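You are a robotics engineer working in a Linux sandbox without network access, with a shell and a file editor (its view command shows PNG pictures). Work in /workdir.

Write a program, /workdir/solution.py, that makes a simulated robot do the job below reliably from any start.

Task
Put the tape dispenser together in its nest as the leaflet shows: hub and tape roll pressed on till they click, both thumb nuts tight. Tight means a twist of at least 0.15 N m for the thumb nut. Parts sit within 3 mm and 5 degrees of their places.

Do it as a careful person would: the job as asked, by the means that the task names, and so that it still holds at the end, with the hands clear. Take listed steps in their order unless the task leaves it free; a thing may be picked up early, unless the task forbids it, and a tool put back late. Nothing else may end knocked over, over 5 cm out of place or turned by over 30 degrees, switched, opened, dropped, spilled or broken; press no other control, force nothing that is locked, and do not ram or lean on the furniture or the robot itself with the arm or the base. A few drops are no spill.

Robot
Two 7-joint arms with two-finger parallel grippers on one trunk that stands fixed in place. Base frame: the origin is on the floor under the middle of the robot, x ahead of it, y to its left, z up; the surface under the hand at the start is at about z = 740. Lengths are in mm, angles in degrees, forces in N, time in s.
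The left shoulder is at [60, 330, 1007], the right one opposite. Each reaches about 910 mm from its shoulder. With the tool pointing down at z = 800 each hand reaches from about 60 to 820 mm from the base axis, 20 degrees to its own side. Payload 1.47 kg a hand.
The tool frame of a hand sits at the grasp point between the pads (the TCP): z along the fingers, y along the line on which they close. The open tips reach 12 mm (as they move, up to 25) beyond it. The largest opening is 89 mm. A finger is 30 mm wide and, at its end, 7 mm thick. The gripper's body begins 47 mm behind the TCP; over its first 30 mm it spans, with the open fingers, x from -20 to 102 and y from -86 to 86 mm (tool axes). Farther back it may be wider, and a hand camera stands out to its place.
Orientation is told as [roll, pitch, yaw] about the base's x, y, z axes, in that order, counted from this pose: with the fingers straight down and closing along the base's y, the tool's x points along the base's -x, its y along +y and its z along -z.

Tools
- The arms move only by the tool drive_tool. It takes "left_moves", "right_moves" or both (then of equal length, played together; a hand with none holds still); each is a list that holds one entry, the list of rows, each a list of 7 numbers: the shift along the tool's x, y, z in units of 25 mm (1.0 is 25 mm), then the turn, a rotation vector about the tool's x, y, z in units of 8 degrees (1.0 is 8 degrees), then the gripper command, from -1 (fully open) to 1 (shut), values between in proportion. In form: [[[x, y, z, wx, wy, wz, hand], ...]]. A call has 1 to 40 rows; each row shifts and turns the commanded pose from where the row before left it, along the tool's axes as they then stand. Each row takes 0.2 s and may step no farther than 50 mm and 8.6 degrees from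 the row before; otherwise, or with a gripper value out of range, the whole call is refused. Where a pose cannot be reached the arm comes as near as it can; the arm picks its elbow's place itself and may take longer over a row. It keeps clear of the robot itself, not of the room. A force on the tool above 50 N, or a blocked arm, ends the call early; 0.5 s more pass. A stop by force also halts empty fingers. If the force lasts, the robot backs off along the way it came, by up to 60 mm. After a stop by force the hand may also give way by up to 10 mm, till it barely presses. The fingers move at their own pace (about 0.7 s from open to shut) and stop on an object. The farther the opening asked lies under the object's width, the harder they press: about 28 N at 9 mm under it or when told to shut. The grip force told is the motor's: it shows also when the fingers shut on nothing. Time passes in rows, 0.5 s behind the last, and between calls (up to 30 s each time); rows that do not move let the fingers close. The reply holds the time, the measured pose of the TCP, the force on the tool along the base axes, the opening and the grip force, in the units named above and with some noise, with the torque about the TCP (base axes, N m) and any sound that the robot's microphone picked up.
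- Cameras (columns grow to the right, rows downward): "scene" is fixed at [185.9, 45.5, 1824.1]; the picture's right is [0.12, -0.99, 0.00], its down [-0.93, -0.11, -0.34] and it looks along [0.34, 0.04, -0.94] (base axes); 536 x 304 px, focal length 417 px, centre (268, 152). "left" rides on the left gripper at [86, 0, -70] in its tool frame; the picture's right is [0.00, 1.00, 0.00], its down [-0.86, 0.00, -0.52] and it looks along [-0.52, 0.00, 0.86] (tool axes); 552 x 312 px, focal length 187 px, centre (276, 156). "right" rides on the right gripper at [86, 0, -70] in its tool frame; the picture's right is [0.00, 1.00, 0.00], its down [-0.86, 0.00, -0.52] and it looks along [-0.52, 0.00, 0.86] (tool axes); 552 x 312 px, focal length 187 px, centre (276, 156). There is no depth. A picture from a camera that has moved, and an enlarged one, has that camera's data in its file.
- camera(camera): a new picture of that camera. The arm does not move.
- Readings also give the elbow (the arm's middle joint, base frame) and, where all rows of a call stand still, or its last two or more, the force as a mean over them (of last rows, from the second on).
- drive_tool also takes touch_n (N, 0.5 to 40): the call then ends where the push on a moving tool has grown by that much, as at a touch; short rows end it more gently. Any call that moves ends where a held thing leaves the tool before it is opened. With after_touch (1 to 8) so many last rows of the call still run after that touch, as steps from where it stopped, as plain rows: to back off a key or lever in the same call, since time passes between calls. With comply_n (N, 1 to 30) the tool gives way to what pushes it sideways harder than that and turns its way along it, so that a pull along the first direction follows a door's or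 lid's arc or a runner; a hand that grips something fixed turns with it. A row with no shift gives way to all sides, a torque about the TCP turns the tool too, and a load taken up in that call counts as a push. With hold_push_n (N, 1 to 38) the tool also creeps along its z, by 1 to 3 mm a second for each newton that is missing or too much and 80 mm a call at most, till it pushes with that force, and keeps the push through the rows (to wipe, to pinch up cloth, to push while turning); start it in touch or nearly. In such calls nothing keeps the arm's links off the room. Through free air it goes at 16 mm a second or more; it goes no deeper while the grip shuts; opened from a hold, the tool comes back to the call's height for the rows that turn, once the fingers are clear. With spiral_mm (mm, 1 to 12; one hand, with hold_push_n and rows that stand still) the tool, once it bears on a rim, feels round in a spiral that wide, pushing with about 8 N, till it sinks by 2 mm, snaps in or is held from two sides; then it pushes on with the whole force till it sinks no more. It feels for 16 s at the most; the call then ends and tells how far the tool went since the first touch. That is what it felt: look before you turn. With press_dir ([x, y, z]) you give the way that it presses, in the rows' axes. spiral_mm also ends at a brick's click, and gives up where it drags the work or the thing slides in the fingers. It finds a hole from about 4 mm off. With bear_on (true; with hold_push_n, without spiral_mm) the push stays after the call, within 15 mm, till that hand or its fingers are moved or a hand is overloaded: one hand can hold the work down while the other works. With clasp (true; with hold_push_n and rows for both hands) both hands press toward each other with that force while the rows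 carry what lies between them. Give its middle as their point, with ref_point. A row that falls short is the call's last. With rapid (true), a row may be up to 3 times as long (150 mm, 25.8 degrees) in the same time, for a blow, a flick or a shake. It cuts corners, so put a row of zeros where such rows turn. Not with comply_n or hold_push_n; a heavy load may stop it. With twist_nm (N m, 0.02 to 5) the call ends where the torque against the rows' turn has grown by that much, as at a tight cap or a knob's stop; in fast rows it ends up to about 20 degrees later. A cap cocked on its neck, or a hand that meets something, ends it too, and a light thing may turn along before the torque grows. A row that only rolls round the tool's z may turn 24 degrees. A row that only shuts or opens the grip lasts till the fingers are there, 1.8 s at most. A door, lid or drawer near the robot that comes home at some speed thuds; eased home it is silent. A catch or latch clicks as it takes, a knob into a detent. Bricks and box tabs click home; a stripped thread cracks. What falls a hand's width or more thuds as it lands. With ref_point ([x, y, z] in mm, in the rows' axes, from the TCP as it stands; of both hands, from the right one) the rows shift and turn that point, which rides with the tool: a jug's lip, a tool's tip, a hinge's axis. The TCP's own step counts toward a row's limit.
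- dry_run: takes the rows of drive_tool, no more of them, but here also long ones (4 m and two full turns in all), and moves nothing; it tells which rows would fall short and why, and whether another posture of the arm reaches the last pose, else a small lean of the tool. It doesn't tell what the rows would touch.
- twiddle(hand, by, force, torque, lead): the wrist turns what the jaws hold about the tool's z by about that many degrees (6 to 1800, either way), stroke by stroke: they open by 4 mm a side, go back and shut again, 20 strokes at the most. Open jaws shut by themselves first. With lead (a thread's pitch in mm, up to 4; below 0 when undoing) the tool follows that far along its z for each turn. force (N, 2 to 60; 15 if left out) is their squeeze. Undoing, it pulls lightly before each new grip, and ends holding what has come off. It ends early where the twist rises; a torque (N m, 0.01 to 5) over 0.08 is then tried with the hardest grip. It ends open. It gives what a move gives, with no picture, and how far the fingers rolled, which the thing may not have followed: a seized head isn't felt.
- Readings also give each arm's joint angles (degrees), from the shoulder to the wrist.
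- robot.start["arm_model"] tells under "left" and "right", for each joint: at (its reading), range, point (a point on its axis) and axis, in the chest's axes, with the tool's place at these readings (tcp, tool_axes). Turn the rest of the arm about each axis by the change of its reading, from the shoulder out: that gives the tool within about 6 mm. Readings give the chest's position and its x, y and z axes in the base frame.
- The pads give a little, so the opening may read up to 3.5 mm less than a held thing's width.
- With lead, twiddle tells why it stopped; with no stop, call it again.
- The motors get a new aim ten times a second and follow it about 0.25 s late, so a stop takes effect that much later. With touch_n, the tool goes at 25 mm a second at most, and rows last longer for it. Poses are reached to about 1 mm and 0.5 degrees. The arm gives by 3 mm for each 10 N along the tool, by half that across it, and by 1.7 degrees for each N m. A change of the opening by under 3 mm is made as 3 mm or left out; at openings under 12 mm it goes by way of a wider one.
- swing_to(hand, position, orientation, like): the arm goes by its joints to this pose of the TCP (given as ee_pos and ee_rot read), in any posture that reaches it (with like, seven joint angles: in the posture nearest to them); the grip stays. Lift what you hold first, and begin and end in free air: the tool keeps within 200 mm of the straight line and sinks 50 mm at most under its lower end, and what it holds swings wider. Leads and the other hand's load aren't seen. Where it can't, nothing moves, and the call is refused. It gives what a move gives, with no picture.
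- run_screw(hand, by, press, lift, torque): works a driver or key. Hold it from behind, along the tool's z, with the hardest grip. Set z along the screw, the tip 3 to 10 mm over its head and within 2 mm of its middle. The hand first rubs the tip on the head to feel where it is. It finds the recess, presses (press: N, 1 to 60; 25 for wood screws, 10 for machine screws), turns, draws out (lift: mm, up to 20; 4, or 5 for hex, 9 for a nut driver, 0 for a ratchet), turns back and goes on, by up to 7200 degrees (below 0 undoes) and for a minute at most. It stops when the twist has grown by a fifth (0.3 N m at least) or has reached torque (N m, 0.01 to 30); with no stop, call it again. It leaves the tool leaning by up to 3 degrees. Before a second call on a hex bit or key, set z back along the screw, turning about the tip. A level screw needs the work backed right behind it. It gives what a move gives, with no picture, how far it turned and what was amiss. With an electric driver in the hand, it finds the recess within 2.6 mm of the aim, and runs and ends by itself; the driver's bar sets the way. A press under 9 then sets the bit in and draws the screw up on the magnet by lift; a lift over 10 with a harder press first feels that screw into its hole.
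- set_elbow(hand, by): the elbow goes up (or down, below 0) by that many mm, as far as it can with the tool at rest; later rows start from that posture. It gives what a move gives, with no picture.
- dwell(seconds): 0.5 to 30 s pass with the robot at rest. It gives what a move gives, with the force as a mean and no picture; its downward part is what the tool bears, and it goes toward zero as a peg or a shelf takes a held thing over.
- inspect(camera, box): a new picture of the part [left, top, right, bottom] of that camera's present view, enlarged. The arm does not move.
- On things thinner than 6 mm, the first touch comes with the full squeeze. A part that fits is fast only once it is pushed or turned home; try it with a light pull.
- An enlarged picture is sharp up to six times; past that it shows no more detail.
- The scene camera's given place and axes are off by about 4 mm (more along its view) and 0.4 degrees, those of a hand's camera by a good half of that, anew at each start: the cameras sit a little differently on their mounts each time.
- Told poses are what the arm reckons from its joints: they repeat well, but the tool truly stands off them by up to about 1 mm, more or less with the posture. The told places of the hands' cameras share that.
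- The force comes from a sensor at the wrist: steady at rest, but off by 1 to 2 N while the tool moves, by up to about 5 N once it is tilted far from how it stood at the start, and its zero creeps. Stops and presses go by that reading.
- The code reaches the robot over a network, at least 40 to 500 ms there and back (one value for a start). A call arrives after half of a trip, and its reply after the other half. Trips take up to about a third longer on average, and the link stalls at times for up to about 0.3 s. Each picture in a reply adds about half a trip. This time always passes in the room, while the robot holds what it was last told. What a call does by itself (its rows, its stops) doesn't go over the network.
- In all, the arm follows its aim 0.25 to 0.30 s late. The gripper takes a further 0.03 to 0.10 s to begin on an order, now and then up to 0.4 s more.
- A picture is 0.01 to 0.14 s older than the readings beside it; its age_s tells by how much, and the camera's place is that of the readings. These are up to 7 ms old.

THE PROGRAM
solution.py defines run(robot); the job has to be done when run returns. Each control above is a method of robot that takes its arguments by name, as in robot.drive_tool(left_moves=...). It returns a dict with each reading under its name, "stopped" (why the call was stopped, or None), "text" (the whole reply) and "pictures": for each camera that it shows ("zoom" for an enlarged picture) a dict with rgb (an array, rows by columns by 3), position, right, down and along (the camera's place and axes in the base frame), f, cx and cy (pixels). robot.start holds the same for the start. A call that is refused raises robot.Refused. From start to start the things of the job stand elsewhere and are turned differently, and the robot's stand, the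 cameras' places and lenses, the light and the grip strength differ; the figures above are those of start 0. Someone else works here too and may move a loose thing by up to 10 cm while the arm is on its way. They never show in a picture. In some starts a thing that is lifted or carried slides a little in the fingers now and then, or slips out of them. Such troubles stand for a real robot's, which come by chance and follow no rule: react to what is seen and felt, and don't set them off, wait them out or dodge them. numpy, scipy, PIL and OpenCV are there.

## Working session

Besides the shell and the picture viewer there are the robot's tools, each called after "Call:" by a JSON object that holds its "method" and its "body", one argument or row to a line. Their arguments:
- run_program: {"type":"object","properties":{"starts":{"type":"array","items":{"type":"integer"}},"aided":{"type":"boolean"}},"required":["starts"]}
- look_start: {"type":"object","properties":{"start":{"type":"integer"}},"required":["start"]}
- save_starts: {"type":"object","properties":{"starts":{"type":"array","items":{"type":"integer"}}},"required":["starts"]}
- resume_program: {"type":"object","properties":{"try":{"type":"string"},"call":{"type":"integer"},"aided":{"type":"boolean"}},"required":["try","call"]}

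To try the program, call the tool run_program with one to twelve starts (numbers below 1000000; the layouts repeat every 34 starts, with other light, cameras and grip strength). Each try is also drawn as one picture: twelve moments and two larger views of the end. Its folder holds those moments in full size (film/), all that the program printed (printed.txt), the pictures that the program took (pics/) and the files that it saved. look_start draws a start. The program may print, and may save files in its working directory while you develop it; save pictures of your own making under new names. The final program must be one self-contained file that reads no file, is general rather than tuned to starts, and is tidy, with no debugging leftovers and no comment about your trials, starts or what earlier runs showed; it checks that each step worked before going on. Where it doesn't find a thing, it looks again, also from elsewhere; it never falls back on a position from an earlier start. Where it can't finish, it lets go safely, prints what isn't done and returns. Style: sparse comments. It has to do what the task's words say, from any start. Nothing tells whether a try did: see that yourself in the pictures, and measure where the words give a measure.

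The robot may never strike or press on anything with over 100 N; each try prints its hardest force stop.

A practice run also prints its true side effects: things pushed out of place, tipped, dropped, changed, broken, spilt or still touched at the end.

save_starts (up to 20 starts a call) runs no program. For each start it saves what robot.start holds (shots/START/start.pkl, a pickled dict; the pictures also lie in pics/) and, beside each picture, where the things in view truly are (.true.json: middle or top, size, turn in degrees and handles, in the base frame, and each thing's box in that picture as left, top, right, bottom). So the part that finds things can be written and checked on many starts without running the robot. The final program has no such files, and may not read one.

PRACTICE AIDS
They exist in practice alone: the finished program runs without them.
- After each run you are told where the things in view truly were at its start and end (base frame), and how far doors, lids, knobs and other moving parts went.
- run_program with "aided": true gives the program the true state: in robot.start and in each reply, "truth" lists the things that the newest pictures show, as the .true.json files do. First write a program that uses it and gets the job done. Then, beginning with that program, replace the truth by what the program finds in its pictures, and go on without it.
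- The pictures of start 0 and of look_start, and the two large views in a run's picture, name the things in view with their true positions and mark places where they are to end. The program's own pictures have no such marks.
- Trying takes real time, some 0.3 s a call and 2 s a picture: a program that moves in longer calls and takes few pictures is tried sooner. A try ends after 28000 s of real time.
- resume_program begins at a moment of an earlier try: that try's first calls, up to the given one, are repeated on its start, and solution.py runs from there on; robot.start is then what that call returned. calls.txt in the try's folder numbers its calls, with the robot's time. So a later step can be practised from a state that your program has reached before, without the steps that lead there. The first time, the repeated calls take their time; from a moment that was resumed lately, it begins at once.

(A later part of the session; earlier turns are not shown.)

```bash
cd /workdir && wc -l src/*.py && cat build.sh final.sh && cat src/a_geo.py src/b_parts.py
```

```text
  196 src/a_geo.py
  104 src/b_parts.py
  318 src/c_vision.py
  214 src/d_arm.py
  742 src/e_job.py
   48 src/z_dev.py
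 1622 total
#!/bin/sh
cd /workdir && cat src/[a-z]_*.py > solution.py && python -c "import solution"
#!/bin/sh
cd /workdir && cat src/[a-y]_*.py | grep -vE '^\s+note\(' > ${1:-solution.py} && python -m py_compile ${1:-solution.py} && awk 'length>120{print "long",NR}' ${1:-solution.py} && wc -l ${1:-solution.py}
from collections import namedtuple
from functools import cached_property
from itertools import groupby, product

import cv2
import numpy as np
from scipy.optimize import least_squares
from scipy.spatial.transform import Rotation

UP = np.array([0.0, 0.0, 1.0])


# ---------------------------------------------------------------- geometry

def turn(vector):
    """Rotation matrix of a rotation vector in degrees."""
    return cv2.Rodrigues(np.radians(np.asarray(vector, float)))[0]


def turn_vector(R):
    return np.degrees(Rotation.from_matrix(R).as_rotvec())


def pose(p=(0, 0, 0), R=None):
    T = np.eye(4)
    T[:3, 3] = p
    if R is not None:
        T[:3, :3] = R
    return T


def flat_pose(x, y, z, yaw=0.0):
    return pose((x, y, z), turn((0, 0, yaw)))


def inv(T):
    return pose(-T[:3, :3].T @ T[:3, 3], T[:3, :3].T)


def apply(T, P):
    return np.asarray(P, float) @ T[:3, :3].T + T[:3, 3]


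def small_move(x):
    return pose(x[:3], turn(x[3:6]))


def raised(T, dz):
    return pose((0, 0, dz)) @ T


def same(A, B):
    return np.allclose(A[:3, 3], B[:3, 3], atol=2) and np.allclose(A[:3, :3], B[:3, :3], atol=0.01)


def unit(v):
    return v / np.maximum(np.linalg.norm(v, axis=-1, keepdims=True), 1e-9)


def wrap(angle):
    return (angle + 180) % 360 - 180


def heading(v):
    return np.degrees(np.arctan2(v[1], v[0]))


def lean(T):
    return np.degrees(np.arccos(np.clip(T[2, 2], -1, 1)))


def toppled(T):
    return lean(T) > 55


def upside_down(T):
    return lean(T) > 125


def angle_between(A, B):
    return np.degrees(np.arccos(np.clip(((A[:3, :3] * B[:3, :3]).sum() - 1) / 2, -1, 1)))


def distance_to(points, p):
    """The least distance, seen from above, from p to the points."""
    return np.linalg.norm(np.reshape(points, (-1, 3))[:, :2] - p[:2], axis=1).min(initial=np.inf)


def steps(first, last, step):
    return np.linspace(first, last, int(np.ceil(abs(last - first) / step)) + 1)


def arc(r, a0, a1, n, at=(0, 0)):
    a = np.radians(np.linspace(a0, a1, n))
    return np.c_[at[0] + r * np.cos(a), at[1] + r * np.sin(a)]


def circle(r, at=(0, 0), n=32):
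    return arc(r * (1 + 3.3 / n ** 2), 0, 360, n + 1, at)[:-1]


def box(x0, x1, y0, y1):
    return np.array([[x0, y0], [x1, y0], [x1, y1], [x0, y1]], float)


def grown(loop, by):
    d = unit(np.roll(loop, -1, 0) - loop)
    n = np.c_[d[:, 1], -d[:, 0]]
    m = np.roll(n, 1, 0)
    return loop + by * (n + m) / (1 + (n * m).sum(1))[:, None]


class Shape:
    """A union of upright prisms, each (bottom, top, outline, *holes), all loops counter-clockwise."""

    def __init__(self, *prisms):
        self.source = prisms
        self.prisms = []
        for z0, z1, outline, *holes in prisms:
            loops = [np.asarray(outline, float)] + [np.asarray(h, float)[::-1] for h in holes]
            a, b, before = (np.vstack([np.roll(loop, k, 0) for loop in loops]) for k in (0, -1, 1))
            self.prisms.append((z0, z1, a, b, before))
        self.corners = np.vstack([np.c_[p, np.full(len(p), z)] for z0, z1, a, b, _ in self.prisms
                                  for p, z in ((a, z0), (b, z0), (a, z1), (b, z1))])

    def __add__(self, other):
        return Shape(*self.source, *other.source)

    def hit(self, eye, P, reach):
        """Whether the rays from eye to P, followed to `reach` times their length, meet the shape."""
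        D = P - eye
        dz = np.where(np.abs(D[:, 2]) < 1e-9, 1e-9, D[:, 2])
        out = np.zeros(len(P), bool)
        for z0, z1, a, b, _ in self.prisms:
            ta, tb = (z0 - eye[2]) / dz, (z1 - eye[2]) / dz
            t0, t1 = np.maximum(np.minimum(ta, tb), 0), np.minimum(np.maximum(ta, tb), reach)
            k = np.flatnonzero((t1 > t0) & ~out)
            d = D[k, :2]
            across = np.c_[-d[:, 1], d[:, 0]]
            A, B = a - eye[:2], b - eye[:2]
            sa, sb = across @ A.T, across @ B.T
            i, j = np.nonzero((sa > 0) != (sb > 0))
            w = (sa[i, j] / (sa[i, j] - sb[i, j]))[:, None]
            t = ((A[j] * (1 - w) + B[j] * w) * d[i]).sum(1) / (d[i] ** 2).sum(1)
            early = np.bincount(i, t <= t0[k][i], len(k))
            within = np.bincount(i, (t > t0[k][i]) & (t < t1[k][i]), len(k))
            out[k] = (early % 2 == 1) | (within > 0)
        return out

    def outline(self, eye, step):
        """Points of the outline as seen from eye, with the outward direction and the tangent at each."""
        first, second, base = [], [], 0
        for z0, z1, a, b, before in self.prisms:
            n = len(a)
            to_eye = eye[:2] - a
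            front, front_before = (to_eye[:, 0] * d[:, 1] > to_eye[:, 1] * d[:, 0] for d in (b - a, a - before))
            for keep, i, j in ((front != (eye[2] < z0), 0, 1), (front != (eye[2] > z1), 2, 3),
                               (front != front_before, 0, 2)):
                k = base + np.flatnonzero(keep)
                first.append(k + i * n)
                second.append(k + j * n)
            base += 4 * n
        i, j = np.concatenate(first), np.concatenate(second)
        length = np.linalg.norm(self.corners[j] - self.corners[i], axis=1)
        ends = np.cumsum(length)
        s = np.arange(step / 2, ends[-1], step)
        k = np.searchsorted(ends, s)
        i, j, t = i[k], j[k], (1 - (ends[k] - s) / length[k])[:, None]
        along = self.corners[j] - self.corners[i]
        P = self.corners[i] + t * along
        N = unit(np.cross(along, P - eye))
        N[self.hit(eye, P + 0.05 * N, 9)] *= -1
        keep = ~(self.hit(eye, P + 0.05 * N, 9) | self.hit(eye, P + 0.8 * N, 9))
        return P[keep], N[keep], unit(along[keep])

    def paint(self, canvas, pixels):
        """Fill the shape's picture, given the pixel of each of its corners."""
        pixels = np.round(pixels * 16).astype(np.int32)
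        for _, _, *loops in self.source:
            ends = np.cumsum([len(loop) for loop in loops])
            own, pixels = pixels[:4 * ends[-1]].reshape(4, -1, 2), pixels[4 * ends[-1]:]
            cv2.fillPoly(canvas, np.split(own[2], ends[:-1]), 1, shift=4)
            for side in own[[0, 1, 3, 2]].transpose(1, 0, 2).copy():
                cv2.fillConvexPoly(canvas, side, 1, shift=4)

    @cached_property
    def points(self):
        """Points spread over the walls and tops."""
        out = []
        for z0, z1, a, b, _ in self.prisms:
            rim = np.vstack([np.linspace(p, q, int(np.hypot(*(q - p)) / 3) + 1, False) for p, q in zip(a, b)])
            out += [np.c_[rim, np.full(len(rim), z)] for z in np.linspace(z1, z0, int((z1 - z0) / 10) + 2)]
            (x0, y0), (x1, y1) = a.min(0), a.max(0)
            grid = np.mgrid[x0:x1:5, y0:y1:5, z1:z1 + 0.5].reshape(3, -1).T
            out.append(grid[self.hit(UP * 1e4, grid - 0.01 * UP, 1)])
        return np.vstack(out)


# ---------------------------------------------------------------- the dispenser

TABLE_Z = 740.0
STUD_A, STUD_B, PIN, STOP_PIN = (-78, -33), (-43, 41), (-54, -45), (-26, 55)
STUD_TOP = 73
FRAME_OUTLINE = np.vstack([[(15.9, 43.2), (-26.25, 58.6), (-48.2, 49.9), (-77.4, 25.2), (-98.2, -5.5), (-88.5, -37.0),
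                            (-84.75, -42.6), (-55.1, -52.1), (8.1, -45.2)], arc(46.1, -66, 58, 11)])
FRAME_WALL = [(-95.5, -8.2), (-85.3, 4.5), (-75.5, 22.75), (-56.3, 38.7),
              (-59.0, 41.0), (-77.3, 24.7), (-87.2, 7.1), (-98.4, -6.0)]
PLATE_OUTLINE = np.array([(-31.7, -9.8), (-19.9, -19.7), (-20.8, -40.9), (-16.0, -45.7), (-8.2, -45.7),
                          (3.8, -35.8), (9.7, -20.0), (10.8, -3.5), (16.0, 17.6), (31.9, 33.5),
                          (30.9, 43.3), (24.3, 47.2), (16.4, 44.3), (-10.9, 21.0), (-21.1, 2.8)])
PLATE_HOLES = ((-12.0, -36.7), (23.0, 37.3))
COVER_AXIS, COVER_EYE = (0, -38), (-43, 3)
FRAME_IN_NEST = flat_pose(25.07, -4.91, 12)


def tube(z0, z1, outer, inner, at=(0, 0)):
    return z0, z1, circle(outer, at), circle(inner, at)


def face(z, *loops):
    return Shape((z - 0.1, z, *loops))


LIGHT, DARK, PLAIN = 1, -1, 0
UPRIGHT, ON_SIDE, ON_BACK, ON_HEAD = np.eye(3), turn((0, 90, 0)), turn((-90, 0, 0)), turn((0, 180, 0))
ARCHED, ON_END = (turn((90, 0, 0)) @ turn((0, 0, angle)) for angle in (7.7, 100))


class Kind:
    """A kind of thing. `body` is its bulk and `patch` what shows in its colour. `marks` are the outlines that
    fix its pose, each with what lies inside it: a colour, or LIGHT, DARK or PLAIN for a bare edge. It looks the
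    same every `turns` degrees (0 if round), and `falls` are the ways it lies after a fall."""

    def __init__(self, name, colour, body, marks=None, patch=None, turns=0, falls=()):
        self.name, self.colour, self.body, self.turns = name, colour, body, turns
        self.rests = [UPRIGHT, *falls]
        self.patch = patch or body
        self.marks = marks or [(self.patch, colour)]
        low, high = body.corners.min(0), body.corners.max(0)
        self.middle, self.height = (low + high) / 2, high[2]
        self.radius = np.linalg.norm(body.corners - self.middle, axis=1).max()
        self.flip = pose(self.height * UP, turn((0, 180, 0)))

    def lying(self, rest, at, yaw):
        """Its pose on the table, turned by `rest` and then by `yaw`, with its middle over `at`."""
        R = turn(yaw * UP) @ rest
        return pose((*(at - R @ self.middle)[:2], TABLE_Z - (self.body.corners @ R[2]).min()), R)

    def sunk(self, T):
        """How far it would reach below the table's top at pose T."""
        return TABLE_Z - apply(T, self.body.corners)[:, 2].min()

    def rest_at(self, T):
        return max(self.rests, key=lambda rest: rest[2] @ T[2, :3]) if toppled(T) else UPRIGHT

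    def marks_at(self, T):
        return self.marks[:1] if toppled(T) else self.marks


BOARD = box(-99.9, 99.9, -79.9, 79.9)
RIM = [grown(FRAME_OUTLINE, by) + FRAME_IN_NEST[:2, 3] for by in (11.1, 0.7)]
NEST = Kind("nest", "wood", Shape((0, 12, BOARD), (12, 17, *RIM)), turns=360,
            marks=[(face(12, BOARD), "wood")], patch=face(12, BOARD, RIM[0]) + face(12, RIM[1]))
REST = Kind("plate rest", "wood", turns=180,
            body=Shape((0, 4, box(-30, 30, -45, 45)), (4, 14, box(-30, 30, -26, -18)), (4, 14, box(-30, 30, 18, 26))))

FRAME_PLASTIC = Shape((5, 57, FRAME_WALL), (5, 41, circle(5, n=12)), (5, 20, circle(2.5, STOP_PIN, 8)))
FRAME_STEEL = Shape((5, 55, circle(2.5, PIN, 12)),
                    *[(5, z, circle(r, at, 12)) for at in (STUD_A, STUD_B) for z, r in ((57, 4), (STUD_TOP, 3))])
FRAME = Kind("frame", "orange", Shape((0, 5, FRAME_OUTLINE)) + FRAME_PLASTIC + FRAME_STEEL, turns=360,
             patch=Shape((0, 5, FRAME_OUTLINE)) + FRAME_PLASTIC)
NESTED_FRAME_MARKS = [(face(5, FRAME_OUTLINE) + FRAME_PLASTIC, LIGHT)]

HUB_STEPS = ((0, 2, 42.1), (2, 32, 37.3), (32, 35, 36.5), (35, 38, 35.7))
HUB = Kind("hub", "orange", Shape(*[tube(*step, 34) for step in HUB_STEPS], (0, 38, circle(10))),
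           marks=[(Shape(*[(z0, z1, circle(r)) for z0, z1, r in HUB_STEPS]), "orange"), (face(38, circle(33.95)), DARK),
                  (face(37.8, circle(9.85)), LIGHT), (face(36.9, circle(5.15)), DARK)])
TAPE = Kind("tape roll", "yellow", Shape(tube(0, 48, 49.4, 38)), patch=face(48, circle(49.2), circle(40.7)),
            marks=[(face(48, circle(49.2)), PLAIN), (face(48, circle(40.7)), PLAIN)],
            falls=[turn((0, 15, 0)), turn((0, 32, 0))])
SLEEVE = Kind("guide sleeve", "grey", Shape((0, 50, circle(6.5))), patch=face(50, circle(7)), falls=[ON_SIDE],
              marks=[(Shape((0.5, 49.5, circle(6.45))), PLAIN), (face(50, circle(6.15)), LIGHT),
                     (face(50, circle(3.93)), DARK)])
ROLLER = Kind("rubber roller", "grey", Shape((0, 50, circle(14))), falls=[ON_SIDE],
              marks=[(Shape((0.4, 49.7, circle(13.95))), PLAIN), (face(48.8, circle(4.32)), DARK)])
COVER_WALL = np.vstack([arc(56, 23.5, 130.7, 20, COVER_AXIS), arc(53.2, 130.7, 23.5, 20, COVER_AXIS)])
COVER = Kind("palm cover", "blue", Shape((0, 50, COVER_WALL), (0, 50, circle(7.35, COVER_EYE))), turns=360,
             falls=[ON_BACK, ARCHED])
RIB_MIDDLE, RIB_HEADING = (-3.0, 0.5), 64.7
RIB = apply(flat_pose(*RIB_MIDDLE, 0, RIB_HEADING), np.c_[box(-15, 15, -6, 6), np.zeros(4)])[:, :2]
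PLATE = Kind("side plate", "blue", Shape((0, 4, PLATE_OUTLINE), (4, 13, RIB)), turns=360,
             marks=[(Shape((0.4, 3.8, PLATE_OUTLINE), (3.8, 12, RIB)), "blue"),
                    (Shape(*[(3.7, 3.8, circle(3.6, hole)) for hole in PLATE_HOLES]), PLAIN)])
NUT = Kind("thumb nut", "grey", Shape((0, 12, circle(11.5))), falls=[ON_SIDE],
           marks=[(Shape((2.2, 11.4, circle(11.4))), PLAIN), (face(12, circle(3.2)), DARK)])
NUT_COLLAR = [(face(12, circle(8)), PLAIN)]  # shows only on a nut that lies upside down
LEAFLET_WIDTH = 420
LEAFLET = np.array([(0.48 * z - 2, y, z) for z in steps(0, 270, 8)
                    for y in steps(-LEAFLET_WIDTH / 2 - 5, LEAFLET_WIDTH / 2 + 5, 8)])
KINDS = (NEST, REST, FRAME, HUB, TAPE, SLEEVE, ROLLER, COVER, PLATE, NUT)
```

```bash
cd /workdir && sed -n 1,420p src/e_job.py
```

```text
# ---------------------------------------------------------------- the job

Grip = namedtuple("Grip", "point along width play")
Plan = namedtuple("Plan", "cost arm grip hold opening start goal")


def cover_grip(angle, radius=53.8, z=41, width=4.7):
    return Grip((*arc(radius, angle, angle, 1, COVER_AXIS)[0], z), angle + 90, width, 5)


# Where the fingertips take each part, the heading of the held faces, their distance and the room to let go.
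GRIPS = {FRAME: [Grip((-75.2, 22.5, 33), 51, 5.9, 8)],
         HUB: [Grip((0, 0, 18), 0, 19.5, 8)],
         TAPE: [Grip((0, side * 42, 30), 0, 15, 8) for side in (1, -1)],
         SLEEVE: [Grip((0, 0, 30), 0, 13, 5)],
         ROLLER: [Grip((0, 0, 28), 0, 28, 6)],
         COVER: [cover_grip(angle) for angle in (80, 95, 65, 105, 50)],
         PLATE: [Grip((*RIB_MIDDLE, 5), RIB_HEADING, 12, 8), Grip((*RIB_MIDDLE, 5), RIB_HEADING + 90, 30, 6)],
         NUT: [Grip((0, 0, 2.5), 0, 23, 4)]}
# The grip on a toppled part, and how far past its point a corner of the fingers reaches.
RIGHTING = {SLEEVE: (Grip((0, 0, 28), 0, 13, 5), 4.8), ROLLER: (Grip((0, 0, 28), 0, 28, 6), 12),
            COVER: (cover_grip(30, 54.4, 32, 3.2), 10), NUT: (Grip((0, 0, 2.5), 0, 23, 4), 9.8)}
# Each part with its seat in the frame, in the leaflet's order.
STEPS = [(FRAME, (0, 0, 0)), (HUB, (0, 0, 5.7)), (TAPE, (0, 0, 7.7)), (SLEEVE, (*PIN, 5.7)), (ROLLER, (*STUD_A, 5.7)),
         (COVER, (*np.negative(COVER_AXIS), 5.7)), (PLATE, (*np.subtract(STUD_A, PLATE_HOLES[0]), 57)),
         (NUT, (*STUD_A, 60.5)), (NUT, (*STUD_B, 60.5))]
# How far over its seat a part meets its post, and how far over it the fingers let it go.
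ENTRY = {FRAME: 5, HUB: 35.5, TAPE: 36, SLEEVE: 49.5, ROLLER: 67.5, COVER: 67.5, PLATE: 16, NUT: 12.5}
RELEASE = {FRAME: 0, HUB: 2, TAPE: 7, SLEEVE: 0, ROLLER: 0, COVER: 10, PLATE: 2, NUT: 7}
CLEAR_Z = TABLE_Z + 12 + STUD_TOP + 15
THREAD = 6  # turns of 1 mm that a thumb nut runs down
TIGHT = 0.18
GOOD_MATCH = 0.5


def plain_holds(grips, both_ways=True):
    """Ways to hold a part from above, as (cost, grip, tool pose in the grips' frame), the cheapest first."""
    found, yaws = [], (0, 180) if both_ways else (0,)
    for (rank, grip), yaw, tilt in product(enumerate(grips), yaws, (0, 10, -10, 20, -20, 28, 36, 44, 52)):
        low = 15 * np.sin(np.radians(tilt))
        T = pointing_down(grip.point, grip.along + yaw, tilt) @ pose((low, 0, -tip_reach(grip.width)))
        found.append((abs(tilt) + 2 * rank * both_ways, grip, raised(T, abs(low) - low ** 2 / 15)))
    return sorted(found, key=lambda hold: hold[0])


def shifting_holds(kind, rest):
    """Holds that move a toppled part as it lies: by its two ends or, if it is round, by its sides."""
    lying = raised(kind.lying(rest, np.zeros(3), 0), -TABLE_Z)
    found = plain_holds([Grip((0, 0, 1.7), 0, GRIPS[kind][0].width, 6), Grip((0, 0, 1.7), 90, kind.height, 6)])
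    if kind is COVER:
        wall, found = apply(lying, [cover_grip(angle).point for angle in (66, 110, 42, 130)]), []
        for slant in (0, 10, -10, 16, -16):  # a hand that leans sideways reaches farther, but one finger bites less
            finger = pose((0, np.sign(slant) * kind.height / 2, tip_reach(kind.height)))
            grips = [Grip((x, 0, 3 + abs(slant) / 5 if slant else max(z - 10, 3)), 0, kind.height, 6)
                     for x, _, z in wall if z > 1.2 * abs(slant)]
            found += [(cost + 6 * abs(slant), grip, T @ finger @ pose(R=turn((slant, 0, 0))) @ inv(finger))
                      for cost, grip, T in plain_holds(grips)]
    return [(cost, grip, inv(lying) @ T) for cost, grip, T in sorted(found, key=lambda hold: hold[0])]


def righting_holds(kind):
    """Slanted holds, with which a hand can have the part both lying and standing."""
    (grip, bite), found = RIGHTING[kind], []
    for yaw, tilt in product((0, 180) if kind.turns else (0,), (-44, -35, -27, 46, 55, 63, 70)):
        ahead = np.sign(tilt) * (bite - 15 * np.cos(np.radians(tilt)))
        tip = flat_pose(*grip.point, grip.along + yaw) @ pointing_down((ahead, 0, 0), 0, tilt)
        found.append((0, grip, tip @ pose((0, 0, -tip_reach(grip.width)))))
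    return found


def upending_holds():
    """Slanted holds that take an upside-down nut with one corner of the fingers, to stand it on its edge."""
    grip = GRIPS[NUT][0]
    return [(0, grip, NUT.flip @ pointing_down((-1, 0, 1.7), 0, tilt) @ pose((15, 0, -tip_reach(grip.width))))
            for tilt in (63, 55)]


def holds(kind, start, goal):
    if upside_down(goal):
        return [(cost, grip, kind.flip @ T) for cost, grip, T in plain_holds(GRIPS[kind], False)]
    if kind is NUT and upside_down(start):
        return upending_holds()
    if toppled(start) and kind in RIGHTING:
        return shifting_holds(kind, kind.rest_at(start)) if toppled(goal) else righting_holds(kind)
    return plain_holds(GRIPS[kind], bool(kind.turns))


def spins(kind, T):
    """The poses in which the part lies just as at T."""
    ends = [T] + [T @ kind.flip] * int(toppled(T) and kind in (SLEEVE, ROLLER))
    return [E @ flat_pose(0, 0, 0, yaw) for E in ends for yaw in range(0, 1 if kind.turns else 360, 15)]


class Thing:
    def __init__(self, kind, seat=None):
        self.kind, self.seat, self.pose = kind, seat, None
        self.fitted, self.done, self.turned = False, False, 0

    @property
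    def middle(self):
        return apply(self.pose, self.kind.middle)

    @property
    def corners(self):
        return apply(self.pose, self.kind.body.corners)


class Job:
    def __init__(self, robot):
        self.setbacks = (Trouble, robot.Refused, ValueError, cv2.error)
        self.arms = [Arm(robot, "left"), Arm(robot, "right")]
        self.parts = [Thing(kind, pose(seat)) for kind, seat in STEPS]
        self.nest, self.frame = Thing(NEST), self.parts[0]
        self.things = [self.nest, Thing(REST), *self.parts]
        self.leaflet = np.zeros((0, 3))

    def seat(self, thing):
        in_frame = self.frame.fitted and thing is not self.frame
        return (self.frame.pose if in_frame else self.nest.pose @ FRAME_IN_NEST) @ thing.seat

    def covers(self, *without):
        return [(t.pose, t.kind.body) for t in self.parts if t.fitted and t not in without]

    # ------------------------------------------------------------ getting about

    def nearest(self, p, bias=40):
        """The arm nearest to p, with a bias for the one at work."""
        return min(self.arms, key=lambda arm: np.linalg.norm(arm.shoulder - p) + bias * same(arm.aim, arm.home))

    @staticmethod
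    def aloft(T, gap=OPEN, load=None):
        """T, raised till the hand and the points it carries pass over everything."""
        low = min(lowest(T, gap), np.inf if load is None else apply(T, load)[:, 2].min())
        return raised(T, max(CLEAR_Z - low, 0))

    def travel(self, arm, T):
        """Goes to T over everything on the table, turning the hand well in front of the leaflet."""
        for other in self.arms:
            if other is not arm and T is not arm.home and not np.allclose(other.aim, other.home, atol=5):
                self.travel(other, other.home)
        load = apply(arm.held, arm.load.kind.body.corners) if arm.load else None
        ends = [self.aloft(E, arm.gap, load) for E in (arm.aim, T)]
        limit = self.leaflet[:, 0].min(initial=850) - 90
        inner = []
        if angle_between(T, arm.aim) > 30:
            inner = [pose((min(limit - E[0, 3], 0), 0, 0)) @ E for E in ends]
            erect = [self.aloft(straightened(E), arm.gap, load) for E in inner]
            inner = [S if tilt_of(E) > 22 and arm.reaches(S) else E for E, S in zip(inner, erect)]
        route = [arm.aim, ends[0], *inner, ends[1], T]
        arm.move(*[B for A, B in zip(route, route[1:-1]) if not (same(A, B) or same(B, T))], T)
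        if not arm.load and abs(arm.joints[2]) > 25:
            arm.swing(T)

    # ------------------------------------------------------------ looking

    def scan(self, arm, x, y, height=390):
        """A view straight down on the table from over (x, y)."""
        T = pointing_down((x, y, TABLE_Z + height), 0, 15) @ pose(-arm.eye[:3, 3])
        while T[0, 3] > 600 and not arm.reaches(T):
            T = pose((-10, 0, 0)) @ T
        self.travel(arm, T)
        return arm.look(apply(T @ arm.eye, [(0, -72, 100), (0, 8, 100)]))

    def spot(self, views):
        """Updates the loose things that show in the views."""
        loose = [thing for thing in self.things if not thing.fitted]
        found = [(quality, kind, T, view.camera[:3, 3]) for kind in KINDS if any(t.kind is kind for t in loose)
                 for view in views for quality, T in detect(view, kind) if quality > GOOD_MATCH]
        known = [thing for thing in self.things if thing.fitted]
        for quality, kind, T, eye in sorted(found, key=lambda f: -f[0]):
            points = apply(T, kind.patch.corners[::4])
            if any(t.kind.body.hit(apply(inv(t.pose), eye), apply(inv(t.pose), points), 1.3).mean() > 0.6
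                   for t in known if t.kind.colour != "wood" or kind.colour == "wood"):
                continue
            middle = apply(T, kind.middle)
            twice = distance_to([t.middle for t in known if t.kind is kind], middle) < kind.radius
            if twice or behind(self.leaflet, eye, middle) or abs(middle[1]) > 640:
                continue
            moves = [(25 if t.pose is None else np.linalg.norm(t.middle - middle), k)
                     for k, t in enumerate(loose) if t.kind is kind]
            if moves and (min(moves)[0] <= 25 or (quality > 0.7 and min(moves)[0] < 130)):
                known.append(loose.pop(min(moves)[1]))
                known[-1].pose = T
                note("spot", kind.name, quality, T)

    def survey(self):
        """Finds the nest, the leaflet and the parts, and how each camera sits."""
        views = [self.scan(arm, x, y * arm.sign) for arm in self.arms
                 for x, y in ((410, 300), (590, 300), (750, 300), (720 if arm.sign > 0 else 450, 0))]
        self.leaflet = find_leaflet(views)
        for x, y in ((600, 0), (530, -100), (670, -100), (670, 120), (530, 120)):
            views.append(self.scan(self.arms[y <= 0], x, y))
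            quality, nest = max((f for view in views for f in detect(view, NEST)), key=lambda f: f[0], default=(0, 0))
            if quality > GOOD_MATCH:
                break
        else:
            raise Trouble("the nest was not found")
        self.nest.pose, self.nest.fitted = nest, True
        for arm in self.arms[::-1]:
            away, close = self.nest.middle - arm.shoulder, []
            x, y, _ = self.nest.middle - unit(away * (1, 1, 0)) * max(np.hypot(*away[:2]) - 650, 0)
            for roll, height in ((90, 250), (90, 150), (0, 150), (-90, 150), (-90, 250)):
                self.travel(arm, pointing_down((x, y, TABLE_Z + height), heading(away) + roll))
                close.append(arm.look(self.nest.corners))
            self.nest.pose = calibrate(arm.mount, self.nest.pose, close)
            note("calibrated", arm.side, arm.mount, self.nest.pose)
        self.spot(views)
        note("survey", self.leaflet.min(0, initial=9999), self.leaflet.max(0, initial=0), views=views, items=[(t.pose, t.kind) for t in self.things if t.pose is not None])

    def viewpoints(self, arm, p):
        """Up to three tool poses, well apart, from which the camera looks down on the point p."""
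        options, eyes, poses = [], [], []
        for x, y, roll, tilt in product(range(-200, 121, 40), range(-120, 121, 40), (0, 60, -60), (15, 30, 45)):
            eye = np.array([p[0] + x, p[1] + y, TABLE_Z + 250])
            T = pointing_down(eye, heading(eye - arm.shoulder) + roll, tilt) @ pose(-arm.eye[:3, 3])
            u, v, w = apply(inv(T @ arm.eye), p)
            if abs(u) < w and -0.55 * w < v < 0.1 * w:
                options.append((np.hypot(x, y) + abs(roll) + 2 * tilt, eye, T))
        for _, eye, T in sorted(options, key=lambda option: option[0]):
            if len(eyes) < 3 and distance_to(eyes, eye) > 75 and self.rate(arm, T, OPEN, self.leaflet, 10):
                eyes.append(eye)
                poses.append(T)
        return poses

    def examine(self, kind, T):
        """Looks closely whether a part lies at about T. Gives the quality and its pose."""
        middle, views = apply(T, kind.middle), []
        arm = self.nearest(middle)
        for viewpoint in self.viewpoints(arm, middle):
            self.travel(arm, viewpoint)
            views.append(arm.look(middle + grid(*[(kind.radius + 5,) * 2] * 2)[:, :3]))
        if len(views) < 2:
            return 0, T
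        quality, T = fit_freely(kind, T, views)
        note("examine", kind.name, quality, T, views=views, items=[(T, kind)])
        return quality, T

    def search(self, thing, near):
        """Looks for a part from one place after another, starting nearest to where it was."""
        kind, seat, thing.pose = thing.kind, self.seat(thing), None
        others = [(t.pose, t.kind.body) for t in self.parts if t.pose is not None and t.kind.colour == kind.colour]
        others += [(self.nest.pose, Shape((12, 17, *RIM)))] * (kind.colour == "grey")
        places = [(x, y) for x in (380, 510, 640, 770) for y in range(-450, 451, 100)]
        views, tried, best = [], [], (0, None)
        guesses = [(1, raised(seat, 6))] if distance_to(near, seat[:3, 3]) < 60 else []
        for x, y in sorted(places, key=lambda p: np.hypot(*(p - near[:2]))):
            views.append(self.scan(self.arms[int(y + 110 * np.sign(near[1]) < 0)], x, y, 350))
            self.spot(views[-1:])
            note("search", kind.name, x, y, views=views[-1:], items=[(t.pose, t.kind) for t in self.things if t.pose is not None])
            guesses += detect_fallen(views, kind, others, self.leaflet)
            guesses += [] if thing.pose is None else [(0.9, thing.pose)]
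            thing.pose, enough = None, max(0.75 - 0.01 * len(views), 0.55)
            for quality, T in sorted(guesses, key=lambda guess: -guess[0]):
                fresh = distance_to(tried, apply(T, kind.middle)) > 4
                if fresh and best[0] < enough and quality > max(0.7 - 0.05 * len(views), 0.35):
                    tried.append(apply(T, kind.middle))
                    best = max(best, self.examine(kind, T), key=lambda found: found[0])
            quality, T = best
            if quality >= enough:
                off, slack = (inv(seat) @ T)[:3, 3], 20 if kind in (HUB, TAPE, NUT) else 2
                thing.fitted = np.hypot(*off[:2]) < 2 and off[2] < slack and lean(T) < 2 and not kind.turns
                thing.pose = seat if thing.fitted else T
                return
        raise Trouble(f"the {kind.name} was not found")

    def sight(self, thing, plan):
        """Measures a part from over its grasp. Tells whether the plan still holds."""
        arm, kind = plan.arm, thing.kind
        over = self.aloft(plan.start @ plan.hold)
        aside = pose(-60 * unit(over[:3, 0] * (1, 1, 0))) @ over
        if not self.rate(arm, aside, OPEN, self.leaflet, 10):
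            aside = pose(-50 * unit((over[:3, 3] - arm.shoulder) * (1, 1, 0))) @ over
        views = []
        for T in (aside, over):
            self.travel(arm, T)
            views.append(arm.look(thing.corners))
        wide = arm.look()
        tilt = 8 if kind is PLATE or 1 < lean(plan.start) % 90 < 89 else 0
        spread = (6, 6, 4 if tilt else 1.5, tilt, tilt, 5 if kind.turns or toppled(plan.start) else 0)
        T, match = fit(kind.marks_at(plan.start), plan.start, views, spread, 4, pose(thing.middle),
                       grid((8, 0.8), (8, 0.8), (3, 1.5)))
        note("sight", kind.name, T, inv(plan.start) @ T, match, views=views + [wide], items=[(T, kind)])
        self.spot([wide])
        T = raised(T, max(kind.sunk(T), 0))
        if kind is NUT and not toppled(T) and agreement(NUT_COLLAR, T, views[1]) > 0.2:
            T = T @ kind.flip
        thing.pose = T if match.min() > GOOD_MATCH - 0.1 * toppled(T) else None
        points = self.obstacles(thing, T[:3, 3])
        return thing.pose is T and self.rate(arm, T @ plan.hold, plan.opening, points, 0.5, CLEAR_Z - T[2, 3])

    def in_hand(self, arm):
        """Measures how the held part lies in the fingers, where it is likelier to slide than to swivel."""
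        kind, expected = arm.load.kind, arm.tool @ arm.held
        if arm.gap < 1:
            raise Trouble(f"the {kind.name} slipped out")
        view, needed = arm.look(apply(expected, kind.body.corners)), GOOD_MATCH - 0.1
        for swivel, tries in ((0.4, grid(0, (1.5, 0.75), (12, 0.6))), (1.5, grid((3, 1), (1, 1), (18, 1), 0, (20, 2)))):
            T, (match,) = fit(kind.marks_at(expected), expected, [view], (0.6, 1, 2, 0.5, swivel, 1), 2,
                              arm.tool @ pose((0, 0, 17)), tries)
            if match > needed:
                note("in hand", pose((0, 0, -17)) @ inv(arm.tool) @ T @ inv(expected) @ arm.tool @ pose((0, 0, 17)), match, arm.gap, views=[view], items=[(T, kind)], held=arm.held, tool=arm.tool)
                arm.held, needed = inv(arm.tool) @ T, match + 0.06

    def sight_seat(self, thing, arm):
        """Measures, from where the hand is now, the nest and the frame in it."""
        covers = self.covers(self.frame) + ([(arm.tool @ arm.held, thing.kind.body)] if arm.load else [])
        view = arm.look(self.nest.corners, covers + self.covers())
        nest, (match,) = fit(NEST.marks, self.nest.pose, [view], (1, 1, 0, 0, 0, 0.2))
        note("nest", inv(self.nest.pose) @ nest, match)
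        if match > GOOD_MATCH:
            self.nest.pose = nest
        if not self.frame.fitted:
            return
        view.covers[1:], T = covers, self.nest.pose @ FRAME_IN_NEST
        self.frame.pose, _ = fit(NESTED_FRAME_MARKS, T, [view], (0.5, 0.5, 0, 0, 0, 0.3), 1, T @ pose(FRAME.middle),
                                 grid((1, 0.5), (1, 0.5)))
        note("frame", inv(T) @ self.frame.pose, _, views=[view], items=[(self.frame.pose, FRAME)])

    # ------------------------------------------------------------ planning

    def obstacles(self, without, near):
        points = np.vstack([self.leaflet] + [apply(t.pose, t.kind.body.points) for t in self.things
                                             if t is not without and t.pose is not None])
        distance = np.linalg.norm(points[:, :2] - near[:2], axis=1)
        return points[distance < 130 + 1.3 * (points[:, 2] - TABLE_Z)]

    @staticmethod
    def rate(arm, T, gap, points, least=0.5, lift=0):
        """The cost of having the hand at T and `lift` over it, or None where it can't be."""
        if tilt_of(T) > 72 or not (arm.reaches(T) and arm.reaches(raised(T, lift))):
            return None
        room = clearance(T, gap, points[points[:, 2] > lowest(T, gap) - 10])
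        balks = sum(angle_between(T, B) < 20 and distance_to(B[:3, 3], T[:3, 3]) < 70 for B in arm.balked)
        cost = (arm.roll(T) / 100) ** 2 + max(tilt_of(T) - 40, 0) / 5 + 12 / min(room + 1, 10) + 10 * balks
        return cost if room > least else None

    def plan(self, thing, start, goals):
        """The cheapest way to take the part from `start` to one of the goals, or None."""
        kind, best = thing.kind, None
        here = self.obstacles(thing, start[:3, 3])
        there = [self.obstacles(thing, goal[:3, 3]) for goal in goals]

        def ways(arm, hold, place, gap, points):
            return [(cost, gap, T) for T in spins(kind, place)
                    if (cost := self.rate(arm, T @ hold, gap, points, 0.5, CLEAR_Z - T[2, 3]))]

        for (cost, grip, hold), arm in product(holds(kind, start, goals[0]), self.arms):
            if best and best.cost < cost + 2.4:
                break
            picks = [(c + extra, gap, T) for extra, spare in ((0, 18), (3, 7))
                     for c, gap, T in ways(arm, hold, start, grip.width + spare, here)]
            puts = picks and [way for goal, points in zip(goals, there)
                              for way in ways(arm, hold, goal, grip.width + grip.play, points)]
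            if puts:
                pick, put = (min(options, key=lambda way: way[0]) for options in (picks, puts))
                if not best or cost + pick[0] + put[0] < best.cost:
                    best = Plan(cost + pick[0] + put[0], arm, grip, hold, pick[1], pick[2], put[2])
        return best

    def relay(self, thing, goal):
        """A plan that puts the part on a free spot from which it gets on: standing if that can be, else lying.
        An arched cover is tipped over its end, from where it rolls onto its back."""
        kind = thing.kind
        taken = np.vstack([apply(t.pose, t.kind.body.points) for t in self.things if t.pose is not None])
        places = [np.array([x, y, TABLE_Z]) for x in range(380, 740, 40) for y in range(-360, 361, 40)]
        places = [place for place in places if distance_to(taken, place) > max(kind.radius + 10, 40)]
        centre = (450, 0.5 * thing.middle[1] * toppled(thing.pose))
        places = sorted(places, key=lambda p: distance_to(p, centre) - min(distance_to(taken, p), 120))[:10]
        lifts = (0, 3, 6, 12) if kind is NUT and toppled(thing.pose) else (0,)
        rests = kind.rests[:1 + toppled(thing.pose)] + [ON_HEAD] * int(kind is NUT and upside_down(thing.pose))
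        if kind.rest_at(thing.pose) is ARCHED:
            rests = [ON_END, ARCHED]

        def lays(k, place):
            yaws = range(0, 360, 90) if k else range(0, kind.turns or 1, 45)
            return [kind.lying(rests[k], place, yaw) for yaw in yaws]

        for (k, rest), place in product(enumerate(rests), places):
            puts, onward = lays(k, place), [raised(T, min(lifts[-1], 6)) for T in lays(k - 1, place)] if k else [goal]
            for lift, T in product(lifts, puts):
                first = self.plan(thing, thing.pose, [raised(T, lift)])
                if first and rest is ON_END:
                    if distance_to(taken, place + 50 * T[:3, 1]) > 60:
                        return first
                elif first and (second := self.plan(thing, T, onward)) and (second.cost < 25 or rest is ARCHED):
                    return first
        return None

    # ------------------------------------------------------------ handling

    def pick(self, thing, plan):
        arm, kind = plan.arm, thing.kind
        grasp = thing.pose @ plan.hold
        way = thing.pose[:3, 2] * (kind.height - plan.grip.point[2] + 8)
        if toppled(thing.pose):
            way = 35 * unit(UP - grasp[2, 1] * grasp[:3, 1])
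        arm.asked_gap = plan.opening
        arm.settle(pose(way) @ grasp)
        if not arm.feel(-way):
            short = np.linalg.norm(arm.tool[:3, 3] - grasp[:3, 3])
            if short > 3:
                raise Trouble(f"the fingers met something at the {kind.name}")
            arm.move(raised(arm.aim, 0.7))
        arm.jaws(0)
        if abs(arm.gap - plan.grip.width) > 2.5:
            arm.jaws(plan.opening)
            raise Trouble(f"the fingers missed the {kind.name}")
        x, _, z = (inv(arm.tool) @ grasp)[:3, 3]
        arm.load, arm.held, arm.heard = thing, pose((x, 0, z)) @ inv(plan.hold), ""
        note("closed", arm.gap, inv(arm.tool) @ grasp)
        arm.move(pose(12 * unit(way)) @ arm.aim, stride=8)

    def carry(self, arm, goal):
        """Takes the held part over a goal and looks how it lies in the fingers."""
        self.travel(arm, self.aloft(goal @ inv(arm.held), arm.gap, apply(arm.held, arm.load.kind.body.corners)))
        self.in_hand(arm)

    @staticmethod
```

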